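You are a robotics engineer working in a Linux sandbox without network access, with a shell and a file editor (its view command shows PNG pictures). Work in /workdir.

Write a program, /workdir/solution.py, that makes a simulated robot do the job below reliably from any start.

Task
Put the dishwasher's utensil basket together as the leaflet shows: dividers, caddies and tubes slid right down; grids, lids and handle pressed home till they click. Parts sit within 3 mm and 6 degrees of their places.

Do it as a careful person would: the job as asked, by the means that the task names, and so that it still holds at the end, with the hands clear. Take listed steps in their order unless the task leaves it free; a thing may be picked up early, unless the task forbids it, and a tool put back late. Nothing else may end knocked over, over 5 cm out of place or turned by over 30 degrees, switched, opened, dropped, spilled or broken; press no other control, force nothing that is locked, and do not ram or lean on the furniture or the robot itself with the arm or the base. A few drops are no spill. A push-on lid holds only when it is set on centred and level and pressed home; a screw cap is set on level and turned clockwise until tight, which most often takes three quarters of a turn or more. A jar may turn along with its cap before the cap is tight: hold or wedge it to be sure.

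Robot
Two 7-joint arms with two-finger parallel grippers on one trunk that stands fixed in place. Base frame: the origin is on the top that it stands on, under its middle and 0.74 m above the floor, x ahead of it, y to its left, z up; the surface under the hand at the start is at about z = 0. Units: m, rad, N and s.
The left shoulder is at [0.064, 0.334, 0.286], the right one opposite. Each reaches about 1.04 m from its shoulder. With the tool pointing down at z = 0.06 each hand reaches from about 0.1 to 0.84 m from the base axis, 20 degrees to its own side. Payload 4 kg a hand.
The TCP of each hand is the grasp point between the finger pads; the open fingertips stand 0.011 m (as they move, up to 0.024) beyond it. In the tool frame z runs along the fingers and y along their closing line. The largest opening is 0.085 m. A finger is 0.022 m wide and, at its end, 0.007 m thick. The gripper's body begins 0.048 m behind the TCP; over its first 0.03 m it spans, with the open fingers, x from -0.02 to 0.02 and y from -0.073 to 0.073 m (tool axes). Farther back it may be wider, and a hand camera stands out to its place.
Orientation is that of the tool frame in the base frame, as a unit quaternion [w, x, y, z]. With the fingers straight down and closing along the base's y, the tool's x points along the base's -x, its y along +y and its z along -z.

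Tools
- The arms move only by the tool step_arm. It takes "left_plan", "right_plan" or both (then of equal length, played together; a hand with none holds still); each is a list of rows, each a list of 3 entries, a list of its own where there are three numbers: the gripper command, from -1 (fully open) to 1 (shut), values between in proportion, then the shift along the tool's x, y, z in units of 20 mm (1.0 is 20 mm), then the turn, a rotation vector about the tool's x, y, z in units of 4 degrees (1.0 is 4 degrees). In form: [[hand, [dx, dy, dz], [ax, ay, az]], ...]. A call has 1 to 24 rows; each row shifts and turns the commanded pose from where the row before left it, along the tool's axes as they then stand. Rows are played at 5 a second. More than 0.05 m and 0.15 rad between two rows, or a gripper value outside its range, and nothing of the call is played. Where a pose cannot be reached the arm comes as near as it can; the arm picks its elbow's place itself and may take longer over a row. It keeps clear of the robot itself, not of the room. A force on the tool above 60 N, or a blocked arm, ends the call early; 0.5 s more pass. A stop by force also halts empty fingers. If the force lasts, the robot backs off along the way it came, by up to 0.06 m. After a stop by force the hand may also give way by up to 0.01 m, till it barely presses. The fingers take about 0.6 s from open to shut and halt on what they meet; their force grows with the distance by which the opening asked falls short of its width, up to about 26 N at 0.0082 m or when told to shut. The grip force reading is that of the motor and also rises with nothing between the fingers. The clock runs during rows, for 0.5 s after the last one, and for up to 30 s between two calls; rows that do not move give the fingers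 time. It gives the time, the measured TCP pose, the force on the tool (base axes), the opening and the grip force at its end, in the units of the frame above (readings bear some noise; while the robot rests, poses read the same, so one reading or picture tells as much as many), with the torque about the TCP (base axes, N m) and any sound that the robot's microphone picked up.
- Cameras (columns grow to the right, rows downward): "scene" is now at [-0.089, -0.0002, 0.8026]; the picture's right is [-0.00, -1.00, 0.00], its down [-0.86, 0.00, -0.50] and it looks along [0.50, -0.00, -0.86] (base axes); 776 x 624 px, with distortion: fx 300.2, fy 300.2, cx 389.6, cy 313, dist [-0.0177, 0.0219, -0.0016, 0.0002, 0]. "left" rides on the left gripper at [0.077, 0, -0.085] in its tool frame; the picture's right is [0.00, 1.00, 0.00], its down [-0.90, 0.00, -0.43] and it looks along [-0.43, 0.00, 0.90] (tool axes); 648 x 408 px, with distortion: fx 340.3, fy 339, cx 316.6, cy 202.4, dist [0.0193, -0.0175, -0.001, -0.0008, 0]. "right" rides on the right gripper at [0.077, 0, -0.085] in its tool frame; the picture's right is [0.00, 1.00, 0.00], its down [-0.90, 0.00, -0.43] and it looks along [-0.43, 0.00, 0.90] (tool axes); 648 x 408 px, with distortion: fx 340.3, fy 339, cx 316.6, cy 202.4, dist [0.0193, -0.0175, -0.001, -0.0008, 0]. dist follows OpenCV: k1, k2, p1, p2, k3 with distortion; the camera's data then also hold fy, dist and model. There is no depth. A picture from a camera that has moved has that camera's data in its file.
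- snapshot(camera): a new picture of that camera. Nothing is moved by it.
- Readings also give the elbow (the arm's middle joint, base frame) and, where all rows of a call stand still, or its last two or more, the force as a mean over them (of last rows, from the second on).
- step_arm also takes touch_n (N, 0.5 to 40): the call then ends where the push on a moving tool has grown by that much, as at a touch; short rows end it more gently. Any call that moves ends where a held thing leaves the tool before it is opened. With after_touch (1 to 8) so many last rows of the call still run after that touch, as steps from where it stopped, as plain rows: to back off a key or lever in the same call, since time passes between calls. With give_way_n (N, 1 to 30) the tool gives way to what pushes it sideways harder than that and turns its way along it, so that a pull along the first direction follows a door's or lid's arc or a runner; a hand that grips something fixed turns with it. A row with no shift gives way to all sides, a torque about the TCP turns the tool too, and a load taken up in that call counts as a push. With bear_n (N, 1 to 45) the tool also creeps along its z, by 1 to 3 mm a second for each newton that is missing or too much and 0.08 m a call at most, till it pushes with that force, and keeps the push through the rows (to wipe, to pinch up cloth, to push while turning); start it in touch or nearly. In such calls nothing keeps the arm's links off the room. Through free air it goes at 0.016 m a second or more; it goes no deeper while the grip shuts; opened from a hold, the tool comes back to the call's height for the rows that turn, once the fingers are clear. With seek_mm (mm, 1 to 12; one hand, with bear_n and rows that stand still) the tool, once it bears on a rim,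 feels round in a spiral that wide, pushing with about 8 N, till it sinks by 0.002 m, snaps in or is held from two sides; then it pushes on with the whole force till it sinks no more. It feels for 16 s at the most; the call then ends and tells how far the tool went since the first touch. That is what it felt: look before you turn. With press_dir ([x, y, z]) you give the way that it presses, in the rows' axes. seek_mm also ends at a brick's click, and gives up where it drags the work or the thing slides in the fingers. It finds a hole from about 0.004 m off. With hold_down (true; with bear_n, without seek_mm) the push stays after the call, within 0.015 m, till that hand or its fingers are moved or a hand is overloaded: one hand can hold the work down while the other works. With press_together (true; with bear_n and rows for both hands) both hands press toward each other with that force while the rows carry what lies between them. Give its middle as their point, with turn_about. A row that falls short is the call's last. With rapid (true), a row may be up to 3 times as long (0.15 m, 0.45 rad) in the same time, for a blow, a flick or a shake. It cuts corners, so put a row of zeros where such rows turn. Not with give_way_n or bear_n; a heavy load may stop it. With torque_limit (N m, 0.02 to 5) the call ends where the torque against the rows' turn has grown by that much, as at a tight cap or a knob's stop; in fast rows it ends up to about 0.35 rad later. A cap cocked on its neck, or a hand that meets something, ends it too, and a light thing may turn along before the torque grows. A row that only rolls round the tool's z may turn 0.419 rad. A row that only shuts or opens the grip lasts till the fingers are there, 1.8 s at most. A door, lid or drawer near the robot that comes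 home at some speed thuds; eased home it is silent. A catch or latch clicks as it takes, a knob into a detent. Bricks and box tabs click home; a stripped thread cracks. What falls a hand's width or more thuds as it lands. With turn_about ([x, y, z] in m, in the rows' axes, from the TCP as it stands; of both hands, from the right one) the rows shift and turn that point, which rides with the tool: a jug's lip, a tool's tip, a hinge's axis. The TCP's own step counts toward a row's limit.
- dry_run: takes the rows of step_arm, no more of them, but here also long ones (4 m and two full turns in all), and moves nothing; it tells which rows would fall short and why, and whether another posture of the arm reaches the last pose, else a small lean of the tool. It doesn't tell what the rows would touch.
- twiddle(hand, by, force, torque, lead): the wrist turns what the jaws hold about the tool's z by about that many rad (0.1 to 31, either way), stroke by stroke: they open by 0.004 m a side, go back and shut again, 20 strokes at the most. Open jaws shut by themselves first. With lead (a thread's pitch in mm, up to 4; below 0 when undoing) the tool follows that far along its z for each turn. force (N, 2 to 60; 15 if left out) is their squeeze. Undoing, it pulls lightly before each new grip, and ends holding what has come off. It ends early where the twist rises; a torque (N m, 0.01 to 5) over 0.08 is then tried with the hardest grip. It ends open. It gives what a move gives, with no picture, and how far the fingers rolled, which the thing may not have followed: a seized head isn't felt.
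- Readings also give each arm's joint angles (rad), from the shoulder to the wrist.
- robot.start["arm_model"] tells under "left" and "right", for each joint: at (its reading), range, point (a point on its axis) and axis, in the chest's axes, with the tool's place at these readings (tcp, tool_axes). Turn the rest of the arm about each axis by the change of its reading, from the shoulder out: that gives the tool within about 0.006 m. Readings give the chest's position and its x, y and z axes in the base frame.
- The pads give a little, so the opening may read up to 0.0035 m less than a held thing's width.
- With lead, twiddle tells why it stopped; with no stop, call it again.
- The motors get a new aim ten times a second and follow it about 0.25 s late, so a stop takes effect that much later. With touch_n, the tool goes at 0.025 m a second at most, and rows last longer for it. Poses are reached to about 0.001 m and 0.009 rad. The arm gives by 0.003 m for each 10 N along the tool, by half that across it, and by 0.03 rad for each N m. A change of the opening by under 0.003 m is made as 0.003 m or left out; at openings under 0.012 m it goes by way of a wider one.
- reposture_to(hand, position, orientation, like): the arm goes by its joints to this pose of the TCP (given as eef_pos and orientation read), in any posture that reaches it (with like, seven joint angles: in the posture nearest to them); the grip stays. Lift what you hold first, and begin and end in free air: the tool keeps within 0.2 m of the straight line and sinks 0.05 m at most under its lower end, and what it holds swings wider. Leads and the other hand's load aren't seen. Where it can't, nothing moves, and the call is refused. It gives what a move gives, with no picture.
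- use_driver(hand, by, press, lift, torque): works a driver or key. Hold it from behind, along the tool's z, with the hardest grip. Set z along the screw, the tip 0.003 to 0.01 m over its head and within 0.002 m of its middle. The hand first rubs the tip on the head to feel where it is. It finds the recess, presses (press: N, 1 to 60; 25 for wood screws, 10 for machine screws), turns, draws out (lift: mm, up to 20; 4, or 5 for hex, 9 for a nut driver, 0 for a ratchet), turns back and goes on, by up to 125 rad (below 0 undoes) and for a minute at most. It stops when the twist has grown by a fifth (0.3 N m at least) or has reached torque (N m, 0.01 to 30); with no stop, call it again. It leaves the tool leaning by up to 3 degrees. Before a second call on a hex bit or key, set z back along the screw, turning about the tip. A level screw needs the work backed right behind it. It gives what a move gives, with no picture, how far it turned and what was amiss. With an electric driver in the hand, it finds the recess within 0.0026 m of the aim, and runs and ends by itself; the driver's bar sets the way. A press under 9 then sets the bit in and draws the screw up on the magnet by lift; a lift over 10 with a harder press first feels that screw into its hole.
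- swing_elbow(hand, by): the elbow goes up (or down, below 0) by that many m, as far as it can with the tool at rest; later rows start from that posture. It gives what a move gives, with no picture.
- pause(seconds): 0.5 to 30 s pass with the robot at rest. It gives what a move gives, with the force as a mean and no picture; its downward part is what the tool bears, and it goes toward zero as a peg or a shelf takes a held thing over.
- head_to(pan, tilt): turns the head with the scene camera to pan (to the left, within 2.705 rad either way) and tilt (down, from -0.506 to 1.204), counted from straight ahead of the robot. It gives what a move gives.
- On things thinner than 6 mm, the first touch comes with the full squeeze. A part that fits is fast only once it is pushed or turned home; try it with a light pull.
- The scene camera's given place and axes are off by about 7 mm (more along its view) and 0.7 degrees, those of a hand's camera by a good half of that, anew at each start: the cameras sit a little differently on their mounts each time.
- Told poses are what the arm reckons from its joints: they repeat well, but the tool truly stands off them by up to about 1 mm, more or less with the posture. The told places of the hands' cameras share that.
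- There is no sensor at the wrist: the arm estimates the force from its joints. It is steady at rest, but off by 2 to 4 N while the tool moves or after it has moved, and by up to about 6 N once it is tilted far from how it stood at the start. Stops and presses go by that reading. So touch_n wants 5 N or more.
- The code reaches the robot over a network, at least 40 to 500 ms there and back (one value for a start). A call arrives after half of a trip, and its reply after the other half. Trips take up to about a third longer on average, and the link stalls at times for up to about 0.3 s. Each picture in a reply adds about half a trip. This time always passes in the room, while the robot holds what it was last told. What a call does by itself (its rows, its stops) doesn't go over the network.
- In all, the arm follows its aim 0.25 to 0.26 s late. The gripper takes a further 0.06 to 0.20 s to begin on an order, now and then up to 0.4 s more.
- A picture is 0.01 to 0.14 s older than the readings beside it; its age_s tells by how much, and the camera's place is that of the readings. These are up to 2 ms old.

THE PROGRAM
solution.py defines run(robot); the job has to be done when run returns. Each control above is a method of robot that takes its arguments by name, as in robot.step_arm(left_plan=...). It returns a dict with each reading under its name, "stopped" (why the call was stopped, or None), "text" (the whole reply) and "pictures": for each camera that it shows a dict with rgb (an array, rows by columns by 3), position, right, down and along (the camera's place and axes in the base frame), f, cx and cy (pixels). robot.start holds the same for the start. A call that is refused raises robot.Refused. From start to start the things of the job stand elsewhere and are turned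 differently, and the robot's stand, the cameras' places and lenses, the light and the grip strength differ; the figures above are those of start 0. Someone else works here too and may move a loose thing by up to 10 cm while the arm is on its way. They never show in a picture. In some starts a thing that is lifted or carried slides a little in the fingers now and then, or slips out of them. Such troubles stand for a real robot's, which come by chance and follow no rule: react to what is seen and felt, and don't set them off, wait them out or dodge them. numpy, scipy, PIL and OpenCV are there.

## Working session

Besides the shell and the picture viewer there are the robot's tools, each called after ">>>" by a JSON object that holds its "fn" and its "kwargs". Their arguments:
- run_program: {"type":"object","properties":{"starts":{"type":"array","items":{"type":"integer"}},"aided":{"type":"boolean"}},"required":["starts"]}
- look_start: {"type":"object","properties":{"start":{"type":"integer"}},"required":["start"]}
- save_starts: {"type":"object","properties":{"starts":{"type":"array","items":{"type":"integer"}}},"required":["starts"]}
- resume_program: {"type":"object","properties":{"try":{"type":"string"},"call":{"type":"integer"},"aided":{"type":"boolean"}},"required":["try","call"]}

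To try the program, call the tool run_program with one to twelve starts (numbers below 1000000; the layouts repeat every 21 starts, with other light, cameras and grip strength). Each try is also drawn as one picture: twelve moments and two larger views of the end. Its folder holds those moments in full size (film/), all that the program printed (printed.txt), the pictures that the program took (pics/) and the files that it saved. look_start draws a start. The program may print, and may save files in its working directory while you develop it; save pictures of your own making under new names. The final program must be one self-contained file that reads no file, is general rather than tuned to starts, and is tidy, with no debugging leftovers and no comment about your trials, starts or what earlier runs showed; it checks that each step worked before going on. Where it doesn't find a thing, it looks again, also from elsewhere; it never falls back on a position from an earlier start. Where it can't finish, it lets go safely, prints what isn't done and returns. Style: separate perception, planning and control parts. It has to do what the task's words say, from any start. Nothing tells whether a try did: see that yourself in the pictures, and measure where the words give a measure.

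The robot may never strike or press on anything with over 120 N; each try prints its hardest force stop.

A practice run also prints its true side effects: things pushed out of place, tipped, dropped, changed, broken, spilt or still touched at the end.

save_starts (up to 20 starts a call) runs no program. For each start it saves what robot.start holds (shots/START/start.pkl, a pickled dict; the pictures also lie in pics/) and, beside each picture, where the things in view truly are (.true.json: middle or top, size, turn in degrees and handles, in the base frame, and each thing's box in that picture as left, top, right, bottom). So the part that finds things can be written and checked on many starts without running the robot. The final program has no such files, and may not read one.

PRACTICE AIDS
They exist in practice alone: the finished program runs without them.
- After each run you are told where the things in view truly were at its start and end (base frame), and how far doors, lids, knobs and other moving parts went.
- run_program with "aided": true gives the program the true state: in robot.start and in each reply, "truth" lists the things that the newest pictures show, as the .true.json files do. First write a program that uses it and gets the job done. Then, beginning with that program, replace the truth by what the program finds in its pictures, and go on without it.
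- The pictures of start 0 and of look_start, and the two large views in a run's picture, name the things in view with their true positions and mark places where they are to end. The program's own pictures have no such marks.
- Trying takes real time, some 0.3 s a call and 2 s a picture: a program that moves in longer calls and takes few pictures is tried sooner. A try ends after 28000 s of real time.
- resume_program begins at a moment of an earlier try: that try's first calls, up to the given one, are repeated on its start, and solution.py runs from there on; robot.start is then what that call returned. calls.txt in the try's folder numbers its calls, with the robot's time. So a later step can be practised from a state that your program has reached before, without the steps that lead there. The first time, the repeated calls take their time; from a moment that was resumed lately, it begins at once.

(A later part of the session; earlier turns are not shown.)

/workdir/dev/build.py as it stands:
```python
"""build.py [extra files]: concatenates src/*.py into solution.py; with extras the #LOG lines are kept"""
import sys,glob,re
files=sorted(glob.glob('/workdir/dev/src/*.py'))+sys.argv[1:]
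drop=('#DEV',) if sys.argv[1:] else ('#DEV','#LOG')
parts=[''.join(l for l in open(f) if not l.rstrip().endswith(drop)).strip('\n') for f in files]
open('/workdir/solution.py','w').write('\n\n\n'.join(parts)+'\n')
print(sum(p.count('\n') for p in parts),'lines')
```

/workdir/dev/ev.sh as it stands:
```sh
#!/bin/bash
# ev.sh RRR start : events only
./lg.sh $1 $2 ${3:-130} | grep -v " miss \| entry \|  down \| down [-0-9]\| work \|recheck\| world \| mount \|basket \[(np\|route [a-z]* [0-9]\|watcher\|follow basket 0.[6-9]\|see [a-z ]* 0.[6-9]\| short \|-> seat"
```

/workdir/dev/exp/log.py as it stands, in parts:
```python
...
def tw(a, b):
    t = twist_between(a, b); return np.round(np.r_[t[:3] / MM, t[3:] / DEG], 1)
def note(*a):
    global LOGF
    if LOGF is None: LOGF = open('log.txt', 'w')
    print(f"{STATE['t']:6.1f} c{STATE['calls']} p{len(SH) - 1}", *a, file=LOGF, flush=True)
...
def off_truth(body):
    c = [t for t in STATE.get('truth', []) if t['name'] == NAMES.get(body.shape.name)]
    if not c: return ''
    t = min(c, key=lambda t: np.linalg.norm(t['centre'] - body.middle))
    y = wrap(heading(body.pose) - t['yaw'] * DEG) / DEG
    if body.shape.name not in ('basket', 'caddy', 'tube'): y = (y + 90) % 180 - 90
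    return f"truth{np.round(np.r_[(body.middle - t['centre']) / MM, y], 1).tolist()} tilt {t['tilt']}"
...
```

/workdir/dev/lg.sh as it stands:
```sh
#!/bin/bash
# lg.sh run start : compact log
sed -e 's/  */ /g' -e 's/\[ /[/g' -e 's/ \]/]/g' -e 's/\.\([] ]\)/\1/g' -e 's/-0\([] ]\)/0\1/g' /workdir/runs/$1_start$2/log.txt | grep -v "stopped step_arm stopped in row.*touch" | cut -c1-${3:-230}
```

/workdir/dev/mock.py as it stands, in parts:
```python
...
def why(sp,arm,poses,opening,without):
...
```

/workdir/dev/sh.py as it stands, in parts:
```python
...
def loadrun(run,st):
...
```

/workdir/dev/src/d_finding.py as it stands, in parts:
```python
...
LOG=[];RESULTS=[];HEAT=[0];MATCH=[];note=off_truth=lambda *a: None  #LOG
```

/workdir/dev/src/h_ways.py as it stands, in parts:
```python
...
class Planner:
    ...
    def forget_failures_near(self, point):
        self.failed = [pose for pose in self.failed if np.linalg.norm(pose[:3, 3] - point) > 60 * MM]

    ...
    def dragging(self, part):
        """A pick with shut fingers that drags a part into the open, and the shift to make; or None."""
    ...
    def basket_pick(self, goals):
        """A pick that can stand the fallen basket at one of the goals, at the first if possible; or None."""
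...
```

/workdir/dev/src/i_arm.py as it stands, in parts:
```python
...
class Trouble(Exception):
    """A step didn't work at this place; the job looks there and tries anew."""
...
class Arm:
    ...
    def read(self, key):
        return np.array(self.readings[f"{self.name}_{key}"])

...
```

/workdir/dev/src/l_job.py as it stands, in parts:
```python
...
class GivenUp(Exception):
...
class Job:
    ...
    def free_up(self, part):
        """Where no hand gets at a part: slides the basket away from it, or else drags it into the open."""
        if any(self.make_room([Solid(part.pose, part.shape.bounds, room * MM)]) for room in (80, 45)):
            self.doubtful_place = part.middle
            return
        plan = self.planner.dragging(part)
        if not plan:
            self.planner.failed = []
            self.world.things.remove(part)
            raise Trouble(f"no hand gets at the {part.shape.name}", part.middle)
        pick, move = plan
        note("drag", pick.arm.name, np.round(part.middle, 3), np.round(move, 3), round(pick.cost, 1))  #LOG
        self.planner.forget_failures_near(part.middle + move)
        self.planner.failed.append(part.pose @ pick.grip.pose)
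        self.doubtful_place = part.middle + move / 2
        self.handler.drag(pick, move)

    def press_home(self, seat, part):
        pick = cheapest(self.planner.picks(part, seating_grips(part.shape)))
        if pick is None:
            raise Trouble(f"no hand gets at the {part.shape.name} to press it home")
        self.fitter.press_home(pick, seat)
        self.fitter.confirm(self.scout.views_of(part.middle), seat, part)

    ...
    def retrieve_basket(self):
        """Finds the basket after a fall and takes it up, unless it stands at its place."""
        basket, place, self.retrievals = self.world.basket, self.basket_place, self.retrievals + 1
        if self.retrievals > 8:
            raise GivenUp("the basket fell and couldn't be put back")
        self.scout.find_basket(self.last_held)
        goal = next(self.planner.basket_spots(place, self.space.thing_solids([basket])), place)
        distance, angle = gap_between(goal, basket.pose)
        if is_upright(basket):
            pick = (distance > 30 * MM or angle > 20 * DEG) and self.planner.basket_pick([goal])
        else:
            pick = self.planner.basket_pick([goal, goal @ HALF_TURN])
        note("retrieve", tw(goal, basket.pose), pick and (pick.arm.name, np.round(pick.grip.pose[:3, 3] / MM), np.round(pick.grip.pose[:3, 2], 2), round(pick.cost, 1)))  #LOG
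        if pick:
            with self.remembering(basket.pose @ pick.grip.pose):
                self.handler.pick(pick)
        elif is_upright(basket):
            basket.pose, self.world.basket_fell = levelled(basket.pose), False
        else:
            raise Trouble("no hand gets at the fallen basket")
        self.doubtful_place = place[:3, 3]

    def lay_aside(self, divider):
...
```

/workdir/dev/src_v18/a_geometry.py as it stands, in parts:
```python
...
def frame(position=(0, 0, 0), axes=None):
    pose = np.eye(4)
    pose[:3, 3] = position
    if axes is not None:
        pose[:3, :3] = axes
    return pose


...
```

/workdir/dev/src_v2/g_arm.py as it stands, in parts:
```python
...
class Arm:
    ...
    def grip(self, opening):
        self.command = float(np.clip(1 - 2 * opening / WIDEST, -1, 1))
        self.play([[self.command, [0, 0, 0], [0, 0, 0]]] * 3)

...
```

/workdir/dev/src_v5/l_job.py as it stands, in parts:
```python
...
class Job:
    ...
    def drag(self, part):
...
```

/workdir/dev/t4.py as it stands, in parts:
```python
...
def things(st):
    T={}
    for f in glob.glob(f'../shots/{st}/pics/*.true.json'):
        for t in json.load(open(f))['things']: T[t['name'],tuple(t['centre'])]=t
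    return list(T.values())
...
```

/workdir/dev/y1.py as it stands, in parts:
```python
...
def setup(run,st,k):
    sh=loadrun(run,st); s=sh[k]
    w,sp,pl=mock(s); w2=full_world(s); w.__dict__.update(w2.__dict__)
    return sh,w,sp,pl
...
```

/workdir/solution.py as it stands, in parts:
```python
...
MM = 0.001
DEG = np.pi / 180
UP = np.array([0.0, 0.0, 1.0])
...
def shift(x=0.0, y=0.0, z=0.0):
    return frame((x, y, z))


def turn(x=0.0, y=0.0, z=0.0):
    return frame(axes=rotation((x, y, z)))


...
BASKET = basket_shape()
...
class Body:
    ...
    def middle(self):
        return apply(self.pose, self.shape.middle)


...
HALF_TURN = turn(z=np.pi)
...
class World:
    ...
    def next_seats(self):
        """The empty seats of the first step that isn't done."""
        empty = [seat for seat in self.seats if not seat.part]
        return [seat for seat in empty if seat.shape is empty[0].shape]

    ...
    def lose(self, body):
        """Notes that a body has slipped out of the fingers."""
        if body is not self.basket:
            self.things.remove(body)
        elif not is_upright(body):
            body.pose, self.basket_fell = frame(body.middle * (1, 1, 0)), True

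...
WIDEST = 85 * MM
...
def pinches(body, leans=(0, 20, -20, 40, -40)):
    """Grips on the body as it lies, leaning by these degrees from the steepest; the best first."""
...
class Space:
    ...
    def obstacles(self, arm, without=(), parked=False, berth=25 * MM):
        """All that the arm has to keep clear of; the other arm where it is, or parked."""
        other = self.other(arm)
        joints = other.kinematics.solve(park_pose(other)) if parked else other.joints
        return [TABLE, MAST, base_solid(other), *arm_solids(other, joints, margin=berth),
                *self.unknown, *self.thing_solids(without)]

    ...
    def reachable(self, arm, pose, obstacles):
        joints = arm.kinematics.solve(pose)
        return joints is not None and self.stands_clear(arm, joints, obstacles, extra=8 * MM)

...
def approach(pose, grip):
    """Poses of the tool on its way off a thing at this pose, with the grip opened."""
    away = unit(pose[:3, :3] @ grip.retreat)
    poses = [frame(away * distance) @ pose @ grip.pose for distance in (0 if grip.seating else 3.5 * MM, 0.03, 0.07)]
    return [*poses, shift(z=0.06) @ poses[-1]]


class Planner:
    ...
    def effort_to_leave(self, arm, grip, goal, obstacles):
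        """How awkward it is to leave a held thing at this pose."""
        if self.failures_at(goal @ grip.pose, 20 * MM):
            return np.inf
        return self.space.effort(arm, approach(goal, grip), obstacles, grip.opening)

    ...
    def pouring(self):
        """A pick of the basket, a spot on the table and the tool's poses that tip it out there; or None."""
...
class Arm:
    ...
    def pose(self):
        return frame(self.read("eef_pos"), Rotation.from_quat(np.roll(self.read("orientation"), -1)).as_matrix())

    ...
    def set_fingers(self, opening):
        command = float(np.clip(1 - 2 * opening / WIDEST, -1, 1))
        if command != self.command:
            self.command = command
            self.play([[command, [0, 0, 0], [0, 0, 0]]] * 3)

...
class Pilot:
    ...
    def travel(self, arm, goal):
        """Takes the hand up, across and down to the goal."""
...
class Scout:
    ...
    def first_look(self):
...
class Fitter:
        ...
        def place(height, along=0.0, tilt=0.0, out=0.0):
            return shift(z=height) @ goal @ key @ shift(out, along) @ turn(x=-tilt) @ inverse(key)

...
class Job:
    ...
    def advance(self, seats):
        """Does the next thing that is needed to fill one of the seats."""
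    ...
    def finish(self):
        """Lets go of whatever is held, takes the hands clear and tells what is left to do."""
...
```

>>> {"fn": "run_program", "kwargs": {"starts": [4,7,13], "aided": true}}

```text
start 4: the program ran to its end; ended at 851 s after 189 calls; force stops 0; side effects: none; picture: runs/060_start4/film.png
truly, at the start (base frame, m): utensil basket middle [0.428, 0.142, 0.05], turned -89.0 degrees; basket divider middle [0.402, 0.513, 0.052], turned -86.0 degrees; side caddy middle [0.29, 0.507, 0.039], turned 127.0 degrees; chopstick tube middle [0.456, -0.14, 0.044], turned -180.0 degrees; basket divider middle [0.407, 0.438, 0.052], turned -86.0 degrees; side caddy middle [0.325, 0.359, 0.039], turned -80.0 degrees; chopstick tube middle [0.456, -0.22, 0.044], turned -180.0 degrees; caddy lid middle [0.36, -0.18, 0.017], turned -90.0 degrees; fork grid middle [0.177, -0.102, 0.017], turned -74.0 degrees; spoon grid middle [0.245, -0.18, 0.017], turned -90.0 degrees; caddy lid middle [0.36, -0.258, 0.017], turned -90.0 degrees; fork grid middle [0.245, -0.258, 0.017], turned -90.0 degrees; spoon grid middle [0.37, -0.102, 0.017], turned -90.0 degrees; basket handle middle [0.413, 0.362, 0.082], turned -86.0 degrees; utensil basket leaflet middle [0.64, 0.239, 0.133], turned -90.0 degrees; grid tray middle [0.34, -0.18, 0.006], turned -90.0 degrees
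truly, at the end (base frame, m): utensil basket middle [0.563, -0.771, 0.109], turned 110.0 degrees; basket divider middle [0.402, 0.513, 0.052], turned -86.0 degrees; side caddy middle [0.29, 0.507, 0.039], turned 127.0 degrees; chopstick tube middle [0.456, -0.14, 0.044], turned -180.0 degrees; basket divider middle [0.407, 0.438, 0.052], turned -86.0 degrees; side caddy middle [0.325, 0.359, 0.039], turned -80.0 degrees; chopstick tube middle [0.456, -0.22, 0.044], turned -180.0 degrees; caddy lid middle [0.36, -0.18, 0.017], turned -90.0 degrees; fork grid middle [0.177, -0.102, 0.017], turned -74.0 degrees; spoon grid middle [0.245, -0.18, 0.017], turned -90.0 degrees; caddy lid middle [0.36, -0.258, 0.017], turned -90.0 degrees; fork grid middle [0.245, -0.258, 0.017], turned -90.0 degrees; spoon grid middle [0.37, -0.102, 0.017], turned -90.0 degrees; basket handle middle [0.413, 0.362, 0.082], turned -86.0 degrees; checked napkin middle [0.13, -0.519, 0.017], its own corners [[0.077, -0.516, 0.025], [0.139, -0.607, 0.003], [0.106, -0.561, 0.032], [0.07, -0.408, 0.003]], 19% lying open; divider tray middle [0.348, 0.434, 0.012], turned -86.0 degrees
Not done: divider, divider, spoon grid, spoon grid, fork grid, fork grid, caddy, caddy, caddy lid, caddy lid, tube, tube, handle

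start 7: the program ran to its end; ended at 685 s after 210 calls; force stops 0; side effects: none; picture: runs/060_start7/film.png
truly, at the start (base frame, m): utensil basket middle [0.445, 0.104, 0.05], turned -91.0 degrees; basket divider middle [0.407, 0.522, 0.052], turned -95.0 degrees; side caddy middle [0.23, 0.541, 0.039], turned -154.0 degrees; chopstick tube middle [0.441, -0.202, 0.044], turned 172.0 degrees; basket divider middle [0.4, 0.447, 0.052], turned -95.0 degrees; side caddy middle [0.248, 0.378, 0.039], turned 16.0 degrees; chopstick tube middle [0.43, -0.281, 0.044], turned 172.0 degrees; caddy lid middle [0.341, -0.228, 0.017], turned -98.0 degrees; fork grid middle [0.253, -0.158, 0.017], turned 0.0 degrees; spoon grid middle [0.145, -0.208, 0.016], turned -96.0 degrees; caddy lid middle [0.33, -0.305, 0.017], turned -98.0 degrees; fork grid middle [0.216, -0.289, 0.017], turned -98.0 degrees; spoon grid middle [0.362, -0.152, 0.017], turned -98.0 degrees; basket handle middle [0.393, 0.371, 0.082], turned -95.0 degrees; utensil basket leaflet middle [0.631, 0.199, 0.133], turned -93.0 degrees; grid tray middle [0.321, -0.225, 0.006], turned -98.0 degrees
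truly, at the end (base frame, m): utensil basket middle [0.446, 0.103, 0.05], turned -92.0 degrees; basket divider middle [0.407, 0.522, 0.052], turned -95.0 degrees; side caddy middle [0.23, 0.541, 0.039], turned -154.0 degrees; chopstick tube middle [0.441, -0.202, 0.044], turned 172.0 degrees; basket divider middle [0.449, 0.051, 0.052], turned 88.0 degrees; side caddy middle [0.248, 0.378, 0.039], turned 16.0 degrees; chopstick tube middle [0.43, -0.281, 0.044], turned 172.0 degrees; caddy lid middle [0.341, -0.228, 0.017], turned -98.0 degrees; fork grid middle [0.253, -0.158, 0.017], turned 0.0 degrees; spoon grid middle [0.145, -0.208, 0.016], turned -96.0 degrees; caddy lid middle [0.33, -0.305, 0.017], turned -98.0 degrees; fork grid middle [0.216, -0.289, 0.017], turned -98.0 degrees; spoon grid middle [0.362, -0.152, 0.017], turned -98.0 degrees; basket handle middle [0.393, 0.371, 0.082], turned -95.0 degrees; checked napkin middle [0.13, -0.519, 0.017], its own corners [[0.077, -0.516, 0.025], [0.139, -0.607, 0.003], [0.106, -0.561, 0.032], [0.07, -0.408, 0.003]], 19% lying open; divider tray middle [0.34, 0.453, 0.012], turned -95.0 degrees
Not done: divider, spoon grid, spoon grid, fork grid, fork grid, caddy, caddy, caddy lid, caddy lid, tube, tube, handle

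start 13: the program ran to its end; ended at 828 s after 195 calls; force stops 0; side effects: none; picture: runs/060_start13/film.png
truly, at the start (base frame, m): utensil basket middle [0.431, 0.157, 0.05], turned -85.0 degrees; basket divider middle [0.413, 0.509, 0.052], turned -90.0 degrees; side caddy middle [0.182, 0.612, 0.035], turned 161.0 degrees; chopstick tube middle [0.457, -0.177, 0.044], turned 178.0 degrees; basket divider middle [0.414, 0.434, 0.052], turned -90.0 degrees; side caddy middle [0.229, 0.351, 0.039], turned 24.0 degrees; chopstick tube middle [0.454, -0.257, 0.044], turned 178.0 degrees; caddy lid middle [0.36, -0.214, 0.017], turned -92.0 degrees; fork grid middle [0.247, -0.132, 0.017], turned -92.0 degrees; spoon grid middle [0.178, -0.215, 0.017], turned 82.0 degrees; caddy lid middle [0.357, -0.292, 0.017], turned -92.0 degrees; fork grid middle [0.242, -0.288, 0.017], turned -92.0 degrees; spoon grid middle [0.372, -0.136, 0.017], turned -92.0 degrees; basket handle middle [0.414, 0.358, 0.082], turned -90.0 degrees; grid tray middle [0.34, -0.213, 0.006], turned -92.0 degrees; utensil basket leaflet middle [0.638, 0.158, 0.133], turned -88.0 degrees
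truly, at the end (base frame, m): utensil basket middle [0.505, -0.689, 0.049], turned -61.0 degrees; basket divider middle [0.413, 0.509, 0.052], turned -90.0 degrees; side caddy middle [0.182, 0.612, 0.035], turned 161.0 degrees; chopstick tube middle [0.457, -0.177, 0.044], turned 178.0 degrees; basket divider middle [0.414, 0.434, 0.052], turned -90.0 degrees; side caddy middle [0.229, 0.351, 0.039], turned 24.0 degrees; chopstick tube middle [0.454, -0.257, 0.044], turned 178.0 degrees; caddy lid middle [0.36, -0.214, 0.017], turned -92.0 degrees; fork grid middle [0.247, -0.132, 0.017], turned -92.0 degrees; spoon grid middle [0.178, -0.215, 0.017], turned 82.0 degrees; caddy lid middle [0.357, -0.292, 0.017], turned -92.0 degrees; fork grid middle [0.242, -0.288, 0.017], turned -92.0 degrees; spoon grid middle [0.372, -0.136, 0.017], turned -92.0 degrees; basket handle middle [0.414, 0.358, 0.082], turned -90.0 degrees; checked napkin middle [0.13, -0.519, 0.017], its own corners [[0.077, -0.516, 0.025], [0.139, -0.607, 0.003], [0.106, -0.561, 0.032], [0.07, -0.408, 0.003]], 19% lying open; divider tray middle [0.354, 0.434, 0.012], turned -90.0 degrees
Not done: divider, divider, spoon grid, spoon grid, fork grid, fork grid, caddy, caddy, caddy lid, caddy lid, tube, tube, handle
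```

```bash
cd /workdir/dev; cp clean_v19.py ../solution.py; for s in 4 13; do echo "#### $s"; ./ev.sh 060 $s 200 | grep -v "basket? " | sed 's/np.float64//g' | cut -c1-200 | head -20; done
cat > z1.py <<'EOF'
from y1 import *
from collections import Counter
for st in (4,13):
    sh=loadrun(60,st); k=len(sh)-1
    sh,w,sp,pl=setup(60,st,k)
    b=w.basket; place=[p for n,p in sh[18]['world']][0]
    print(st,b.middle,b.pose[:3,:3].round(2).tolist(),place[:3,3])
    grips=[replace(g,cost=g.cost+np.arccos(-g.pose[2,2])/(15*DEG)) for g in pinches(b,leans=(0,25,-25,45,-45,60,-60)) if g.pose[2,2]<-0.4]
    grips.sort(key=lambda g:g.cost); print(len(grips))
    print(Counter(why(sp,sp.arms[1],approach(b.pose,g),g.opening,[b])[:50] for g in grips))
    picks=list(islice(pl.picks(b,grips),60)); print(len(picks))
    for p in picks[:60:3]:
        print(p.arm.name,(p.grip.pose[:3,3]/MM).round(),p.grip.pose[:3,2].round(2),p.grip.pose[:3,0].round(2),round(p.cost,1),[ (why(sp,p.arm,approach(g,p.grip),p.grip.opening,[b]), round(pl.effort_to_leave(p.arm,p.grip,g,sp.obstacles(p.arm,[b],parked=True)),1)) for g in (place,place@HALF_TURN)])
EOF
python3 z1.py
```

```text
#### 4
 191.8 c65 p18 gripped 0.0067 [-0.1 -0.2 -0.1 -0.1 -0.2 0.2]
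 201.7 c69 p18 DROP park [0.32 -0.601 0.375]
 234.8 c83 p22 -> LAY False False False
 234.8 c83 p22 basket back [0 0 0 0 0 0]
 246.0 c85 p22 TROUBLE the basket slipped out of the fingers
 403.9 c122 p34 TROUBLE it can't be made out how the basket lies
 538.6 c143 p41 found basket 0.62 [0.562 -0.767 0.105] [0.98 -0.21 0] [((0.4635915041151871), 283), ((0.4659357351059548), 421)] truth[-1.3, 4.5, -3.8, 178.5] tilt 90
 538.6 c143 p41 retrieve [82.6 -927.6 104.3 -70 61.6 -46.2] None
 538.6 c143 p41 TROUBLE no hand gets at the fallen basket
 677.9 c167 p49 found basket 0.6 [0.564 -0.771 0.106] [-0.98 0.19 0] [((0.5237628095265954), 291), ((0.4004393731407037), 437)] truth[0.8, 0.0, -2.5, -0.2] tilt 90
 677.9 c167 p49 retrieve [82.4 -925.6 107.3 68 79.7 90.6] None
 677.9 c167 p49 TROUBLE no hand gets at the fallen basket
 812.1 c188 p56 found basket 0.78 [0.564 -0.773 0.108] [-0.98 0.22 0] [((0.6793960864660901), 358), ((0.4399039661283283), 568)] truth[1.2, -1.8, -0.7, -0.7] tilt 90
 812.1 c188 p56 retrieve [82.8 -927.5 109.1 69.5 78.9 91.9] None
 812.1 c188 p56 TROUBLE no hand gets at the fallen basket
 812.1 c188 p56 GIVEN UP the basket fell and couldn't be put back
 812.1 c188 p56 END [82.8 -927.5 109.1 69.5 78.9 91.9] truth[1.2, -1.8, -0.7, -0.7] tilt 90
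 850.8 c189 p56 cpu 379
#### 13
 195.2 c65 p18 gripped 0.0067 [-0.1 -0.2 -0.3 0 -0.4 -0.1]
 205.2 c69 p18 DROP park [0.32 -0.601 0.375]
 238.0 c83 p22 -> LAY False False False
 238.0 c83 p22 basket back [0 -15 0 0 0 0]
 248.3 c85 p22 TROUBLE the basket slipped out of the fingers
 388.4 c122 p34 found basket 0.76 [0.506 -0.689 0.049] [0 -1 0] [((0.5345906345778227), 592), ((0.27797946921655864), 422)] truth[1.3, -0.2, -0.2, 0.0] tilt 90
 388.4 c122 p34 retrieve [27 -856 45.4 -26.6 86.7 18.7] None
 388.4 c122 p34 TROUBLE no hand gets at the fallen basket
 519.4 c146 p42 found basket 0.75 [0.507 -0.689 0.049] [0 -1 0] [((0.4870824126634631), 589), ((0.24922710644707619), 429)] truth[1.5, -0.1, 0.1, -0.0] tilt 90
 519.4 c146 p42 retrieve [27.2 -855.9 45.6 -26.6 86.7 18.7] None
 519.4 c146 p42 TROUBLE no hand gets at the fallen basket
 654.2 c170 p50 found basket 0.75 [0.506 -0.689 0.049] [0 -1 0] [((0.5446405768656615), 586), ((0.3673462759602882), 406)] truth[1.3, -0.1, -0.3, -0.1] tilt 90
 654.2 c170 p50 retrieve [27 -855.9 45.2 -26.5 86.7 18.7] None
 654.2 c170 p50 TROUBLE no hand gets at the fallen basket
 789.9 c194 p58 found basket 0.76 [0.506 -0.689 0.049] [0 -1 0] [((0.5355431713158744), 582), ((0.20738505956063008), 429)] truth[1.5, -0.2, 0.0, -0.0] tilt 90
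 789.9 c194 p58 retrieve [27.2 -856 45.6 -26.6 86.7 18.7] None
 789.9 c194 p58 TROUBLE no hand gets at the fallen basket
 789.9 c194 p58 GIVEN UP the basket fell and couldn't be put back
 789.9 c194 p58 END [27.2 -871 45.6 -26.6 86.7 18.7] truth[1.5, -0.2, 0.0, -0.0] tilt 90
 828.1 c195 p58 cpu 359
4 [ 0.56 -0.77  0.11] [[-0.07, -0.32, 0.95], [0.16, 0.93, 0.32], [-0.98, 0.18, -0.01]] [ 0.43  0.14 -0.  ]
78
Counter({'no ik at 0': 78})
0
13 [ 0.51 -0.69  0.05] [[0.48, -0.0, 0.87], [-0.87, 0.0, 0.48], [-0.0, -1.0, -0.0]] [ 0.44  0.16 -0.  ]
40
Counter({'no ik at 0': 20, 'pose 0 solid 1 obstacle 23/24 at [1.09 0.17 1.  ] ': 18, 'ok': 2})
2
right [-100.   13.  100.] [ 0.    0.91 -0.42] [0.   0.42 0.91] 9.3 [('pose 0 solid 0 obstacle 1/24 at [-0.03  0.    0.42] sep -11.1', inf), ('no ik at 0', inf)]
```

```bash
cd /workdir/dev; cat > /tmp/p.py <<'EOF'
def sub(f,a,b):
    s=open('src/'+f).read(); assert s.count(a)==1,(f,a,s.count(a)); open('src/'+f,'w').write(s.replace(a,b))
s=open('src/l_job.py').read()
a=s.index('            return\n        plan = self.planner.dragging(part)'); b=s.index('    def press_home(self, seat, part):')
s=s[:a]+'''        elif not self.drag_out(part):
            self.planner.failed = []
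            self.world.things.remove(part)
            raise Trouble(f"no hand gets at the {part.shape.name}", part.middle)

    def drag_out(self, body):
        """Drags a thing towards the open; tells whether there was a way to do that."""
        plan = self.planner.dragging(body)
        if plan:
            pick, move = plan
            note("drag", pick.arm.name, np.round(body.middle, 3), np.round(move, 3), round(pick.cost, 1))  #LOG
            self.planner.forget_failures_near(body.middle + move)
            self.planner.failed.append(body.pose @ pick.grip.pose)
            self.doubtful_place = body.middle + move / 2
            self.handler.drag(pick, move)
        return bool(plan)

'''+s[b:]
open('src/l_job.py','w').write(s)
sub('l_job.py','''        else:
            raise Trouble("no hand gets at the fallen basket")
''','''        elif not self.drag_out(basket):
            raise GivenUp("no hand gets at the fallen basket")
''')
EOF
python3 /tmp/p.py; grep -n "def free_up" -A22 src/l_job.py
cat > z1.py <<'EOF'
from y1 import *
for run,st in ((60,13),(60,4),(58,15),(58,3)):
    sh=loadrun(run,st); k=len(sh)-1
    sh,w,sp,pl=setup(run,st,k); w.basket_fell=True
    b=w.basket; place=[p for n,p in sh[18]['world']][0]
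    for i in range(3):
        t=time.time(); plan=pl.dragging(b)
        if not plan: print(st,'no drag',time.time()-t); break
        b.pose=frame(plan[1])@b.pose; p=pl.basket_pick([place,place@HALF_TURN]); print(st,plan[0].arm.name,plan[1],b.middle,'pick',bool(p),round(time.time()-t),flush=True)
        if p: break
EOF
timeout 150 python3 z1.py
```

```text
131:    def free_up(self, part):
132-        """Where no hand gets at a part: slides the basket away from it, or else drags it into the open."""
133-        if any(self.make_room([Solid(part.pose, part.shape.bounds, room * MM)]) for room in (80, 45)):
134-            self.doubtful_place = part.middle
135-        elif not self.drag_out(part):
136-            self.planner.failed = []
137-            self.world.things.remove(part)
138-            raise Trouble(f"no hand gets at the {part.shape.name}", part.middle)
139-
140-    def drag_out(self, body):
141-        """Drags a thing towards the open; tells whether there was a way to do that."""
142-        plan = self.planner.dragging(body)
143-        if plan:
144-            pick, move = plan
145-            note("drag", pick.arm.name, np.round(body.middle, 3), np.round(move, 3), round(pick.cost, 1))  #LOG
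146-            self.planner.forget_failures_near(body.middle + move)
147-            self.planner.failed.append(body.pose @ pick.grip.pose)
148-            self.doubtful_place = body.middle + move / 2
149-            self.handler.drag(pick, move)
150-        return bool(plan)
151-
152-    def press_home(self, seat, part):
153-        pick = cheapest(self.planner.picks(part, seating_grips(part.shape)))
13 right [-0.04  0.14  0.  ] [ 0.47 -0.54  0.05] pick False 3
13 right [-0.09  0.09  0.  ] [ 0.38 -0.45  0.05] pick False 3
13 right [-0.1  0.   0. ] [ 0.28 -0.45  0.05] pick True 3
4 right [-0.04  0.14  0.  ] [ 0.52 -0.62  0.11] pick False 3
4 right [-0.04  0.14  0.  ] [ 0.49 -0.48  0.11] pick False 3
4 right [-0.13  0.07  0.  ] [ 0.36 -0.41  0.11] pick False 3
15 left [-0.   -0.07  0.  ] [0.28 0.01 0.05] pick True 3
3 left [ 0.09 -0.05  0.  ] [0.32 0.05 0.05] pick False 3
3 left [-0.1  0.   0. ] [0.22 0.05 0.05] pick False 3
3 left [0.1 0.  0. ] [0.32 0.05 0.05] pick False 3
```

```bash
cd /workdir/dev; cat > exp/drop.py <<'EOF'
def experiment(job):
    w = job.world
    job.scout.first_look()
    r = np.random.default_rng(int(w.basket.middle[0] * 1e4))
    home = w.basket.pose
    pick, spot, tools = job.planner.pouring(); arm = pick.arm; job.basket_place = home
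    job.handler.pick(pick)
    for _ in range(200):
        pose = frame(spot + UP * r.uniform(0.16, 0.25) + r.normal(0, 0.03, 3)) @ turn(z=r.uniform(-3, 3)) @ turn(x=r.uniform(-1.5, 1.5)) @ turn(y=r.uniform(-.5, .5)) @ frame(-BASKET.middle)
        if job.space.reachable(arm, pose @ arm.grip.pose, job.space.obstacles(arm)): break
    job.pilot.travel(arm, pose @ arm.grip.pose)
    note('DROP', np.round(w.basket.middle, 3))
    arm.load = None; arm.set_fingers(WIDEST); arm.move(arm.aim @ shift(z=-0.06)); arm.set_fingers(0.003)
    job.last_held = w.basket.middle; w.lose(w.basket); job.retrievals = 5
    for _ in range(20):
        if not w.basket_fell: break
        try: job.advance(w.next_seats())
        except Trouble as trouble:
            note('TROUBLE', trouble)
        except GivenUp as e: note('GIVEN UP', e); break
    note('END', tw(home, w.basket.pose), off_truth(w.basket))
    job.finish()
EOF
python3 build.py; python3 lint.py; awk 'length>120' ../solution.py; cp ../solution.py clean_v19.py; rm -rf src_v19; cp -r src src_v19; python3 build.py exp/log.py exp/drop.py
```

```text
3082 lines
unused def __len__
unused local search row
unused local search row
unused local detour tree
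unused local detour tree
['open']
3215 lines
```

>>> {"fn": "run_program", "kwargs": {"starts": [15,3], "aided": true}}

```text
start 15: the program ran to its end; ended at 511 s after 158 calls; force stops 0; side effects: none; picture: runs/061_start15/film.png
truly, at the start (base frame, m): utensil basket middle [0.445, 0.146, 0.05], turned -89.0 degrees; basket divider middle [0.427, 0.522, 0.052], turned -91.0 degrees; side caddy middle [0.293, 0.522, 0.039], turned 145.0 degrees; chopstick tube middle [0.443, -0.19, 0.044], turned 173.0 degrees; basket divider middle [0.426, 0.447, 0.052], turned -91.0 degrees; side caddy middle [0.24, 0.393, 0.039], turned 17.0 degrees; chopstick tube middle [0.433, -0.269, 0.044], turned 173.0 degrees; caddy lid middle [0.343, -0.217, 0.017], turned -97.0 degrees; fork grid middle [0.146, -0.11, 0.015], turned -83.0 degrees; spoon grid middle [0.266, -0.201, 0.017], turned -1.0 degrees; caddy lid middle [0.333, -0.295, 0.017], turned -97.0 degrees; fork grid middle [0.219, -0.28, 0.017], turned -97.0 degrees; spoon grid middle [0.363, -0.141, 0.017], turned -97.0 degrees; basket handle middle [0.424, 0.37, 0.082], turned -91.0 degrees; utensil basket leaflet middle [0.64, 0.135, 0.133], turned -90.0 degrees; grid tray middle [0.323, -0.215, 0.006], turned -97.0 degrees
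truly, at the end (base frame, m): utensil basket middle [0.444, 0.147, 0.05], turned -89.0 degrees; basket divider middle [0.427, 0.522, 0.052], turned -91.0 degrees; side caddy middle [0.293, 0.522, 0.039], turned 145.0 degrees; chopstick tube middle [0.443, -0.19, 0.044], turned 173.0 degrees; basket divider middle [0.426, 0.447, 0.052], turned -91.0 degrees; side caddy middle [0.24, 0.393, 0.039], turned 17.0 degrees; chopstick tube middle [0.433, -0.269, 0.044], turned 173.0 degrees; caddy lid middle [0.343, -0.217, 0.017], turned -97.0 degrees; fork grid middle [0.146, -0.11, 0.015], turned -83.0 degrees; spoon grid middle [0.266, -0.201, 0.017], turned -1.0 degrees; caddy lid middle [0.333, -0.295, 0.017], turned -97.0 degrees; fork grid middle [0.219, -0.28, 0.017], turned -97.0 degrees; spoon grid middle [0.363, -0.141, 0.017], turned -97.0 degrees; basket handle middle [0.424, 0.37, 0.082], turned -91.0 degrees; checked napkin middle [0.13, -0.519, 0.017], its own corners [[0.077, -0.516, 0.025], [0.139, -0.607, 0.003], [0.106, -0.561, 0.032], [0.07, -0.408, 0.003]], 19% lying open; divider tray middle [0.366, 0.448, 0.012], turned -91.0 degrees
Not done: divider, divider, spoon grid, spoon grid, fork grid, fork grid, caddy, caddy, caddy lid, caddy lid, tube, tube, handle

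start 3: the program ran to its end; ended at 541 s after 159 calls; force stops 0; side effects: none; picture: runs/061_start3/film.png
truly, at the start (base frame, m): utensil basket middle [0.427, 0.164, 0.05], turned -79.0 degrees; basket divider middle [0.388, 0.52, 0.052], turned -89.0 degrees; chopstick tube middle [0.456, -0.14, 0.044], turned -180.0 degrees; basket divider middle [0.389, 0.445, 0.052], turned -89.0 degrees; side caddy middle [0.224, 0.37, 0.039], turned 143.0 degrees; chopstick tube middle [0.456, -0.22, 0.044], turned -180.0 degrees; caddy lid middle [0.36, -0.18, 0.017], turned -90.0 degrees; fork grid middle [0.245, -0.102, 0.017], turned -90.0 degrees; spoon grid middle [0.245, -0.18, 0.017], turned -90.0 degrees; caddy lid middle [0.36, -0.258, 0.017], turned -90.0 degrees; fork grid middle [0.245, -0.258, 0.017], turned -90.0 degrees; spoon grid middle [0.37, -0.102, 0.017], turned -90.0 degrees; basket handle middle [0.391, 0.369, 0.082], turned -89.0 degrees; utensil basket leaflet middle [0.637, 0.152, 0.133], turned -92.0 degrees; grid tray middle [0.34, -0.18, 0.006], turned -90.0 degrees
truly, at the end (base frame, m): utensil basket middle [0.425, 0.147, 0.05], turned -79.0 degrees; basket divider middle [0.388, 0.52, 0.052], turned -89.0 degrees; side caddy middle [0.29, 0.625, 0.035], turned -34.0 degrees; chopstick tube middle [0.456, -0.14, 0.044], turned -180.0 degrees; basket divider middle [0.389, 0.445, 0.052], turned -89.0 degrees; side caddy middle [0.224, 0.37, 0.039], turned 143.0 degrees; chopstick tube middle [0.456, -0.22, 0.044], turned -180.0 degrees; caddy lid middle [0.36, -0.18, 0.017], turned -90.0 degrees; fork grid middle [0.245, -0.102, 0.017], turned -90.0 degrees; spoon grid middle [0.245, -0.18, 0.017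], turned -90.0 degrees; caddy lid middle [0.36, -0.258, 0.017], turned -90.0 degrees; fork grid middle [0.245, -0.258, 0.017], turned -90.0 degrees; spoon grid middle [0.37, -0.102, 0.017], turned -90.0 degrees; basket handle middle [0.391, 0.369, 0.082], turned -89.0 degrees; checked napkin middle [0.13, -0.519, 0.017], its own corners [[0.077, -0.516, 0.025], [0.139, -0.607, 0.003], [0.106, -0.561, 0.032], [0.07, -0.408, 0.003]], 19% lying open; divider tray middle [0.329, 0.444, 0.012], turned -89.0 degrees
Not done: divider, divider, spoon grid, spoon grid, fork grid, fork grid, caddy, caddy, caddy lid, caddy lid, tube, tube, handle
```

```bash
cd /workdir/dev; cp clean_v19.py ../solution.py; for s in 15 3; do echo "#### $s"; ./ev.sh 061 $s 200 | grep -v "basket? " | sed 's/np.float64//g' | cut -c1-200 | head -30; done
```

```text
#### 15
 186.8 c65 p18 gripped 0.0067 [0 0.3 0.1 0.1 -0.2 0.1]
 194.7 c68 p18 DROP [0.251 0.031 0.229]
 196.4 c69 p18 heard thud
 278.6 c96 p26 found basket 0.74 [0.241 0.05 0.05] [0 0 1] [((0.6213065550466821), 289), ((0.15651262965035842), 198)] truth[-1.4, 1.5, -0.4, -0.4] tilt 0
 278.6 c96 p26 retrieve [-209.3 -95.4 -0.4 0.1 -0.2 136.1] ('left', array([-4., -42., 82]), array([-0., 0., -1]), (0.8))
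 329.7 c106 p27 gripped 0.0073 [-0.4 0.2 0.1 0 0 0.1]
 364.8 c122 p31 -> LAY False False False
 364.8 c122 p31 basket back [0 0 0 0 0 0]
 473.8 c157 p40 found basket 0.72 [0.442 0.148 0.05] [0 0 1] [((0.6541863656317688), 294), ((0.4196435766019745), 197)] truth[-1.9, 0.7, -0.3, 0.1] tilt 0
 473.8 c157 p40 retrieve [-1.6 0.3 -0.2 0 0.2 -0.3] False
 473.8 c157 p40 END [-1.6 0.3 0.1 0 0 -0.3] truth[-2.0, 0.7, 0.0, 0.1] tilt 0
 510.6 c158 p40 cpu 195
#### 3
 196.8 c66 p18 gripped 0.0067 [-0.1 -0.3 0.1 0.1 -0.1 0.3]
 206.3 c69 p18 DROP [0.272 0.036 0.233]
 208.3 c70 p18 heard thud
 297.3 c97 p26 found basket 0.74 [0.297 0.076 0.05] [0 0 1] [((0.6556900161007855), 299), ((0.27569550639949497), 209)] truth[-1.4, 0.0, -0.0, -0.4] tilt 0
 297.3 c97 p26 retrieve [-135.4 -71.9 0 0 0 134.8] ('left', array([-4., -42., 82]), array([0., 0., -1]), (0.8))
 350.6 c107 p27 gripped 0.0072 [0.1 0 0.2 -0.1 0 0.1]
 388.4 c123 p31 -> LAY False False False
 388.4 c123 p31 basket back [0 -15 0 0 0 0]
 503.9 c158 p40 found basket 0.76 [0.424 0.148 0.05] [0 0 1] [((0.6302133149784889), 289), ((0.3057947170310617), 198)] truth[-1.3, 0.6, -0.2, 0.8] tilt 0
 503.9 c158 p40 retrieve [-1.8 -1.5 -0.2 0.1 0.1 0] False
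 503.9 c158 p40 END [-1.8 -16.5 0 0 0 0] truth[-1.4, 0.7, -0.0, 0.8] tilt 0
 541.0 c159 p40 cpu 207
```

```bash
cd /workdir; cmp solution.py dev/clean_v19.py && echo clean; grep -c "note(\|#LOG\|#DEV\|STATE" solution.py
```

```text
clean
0
```

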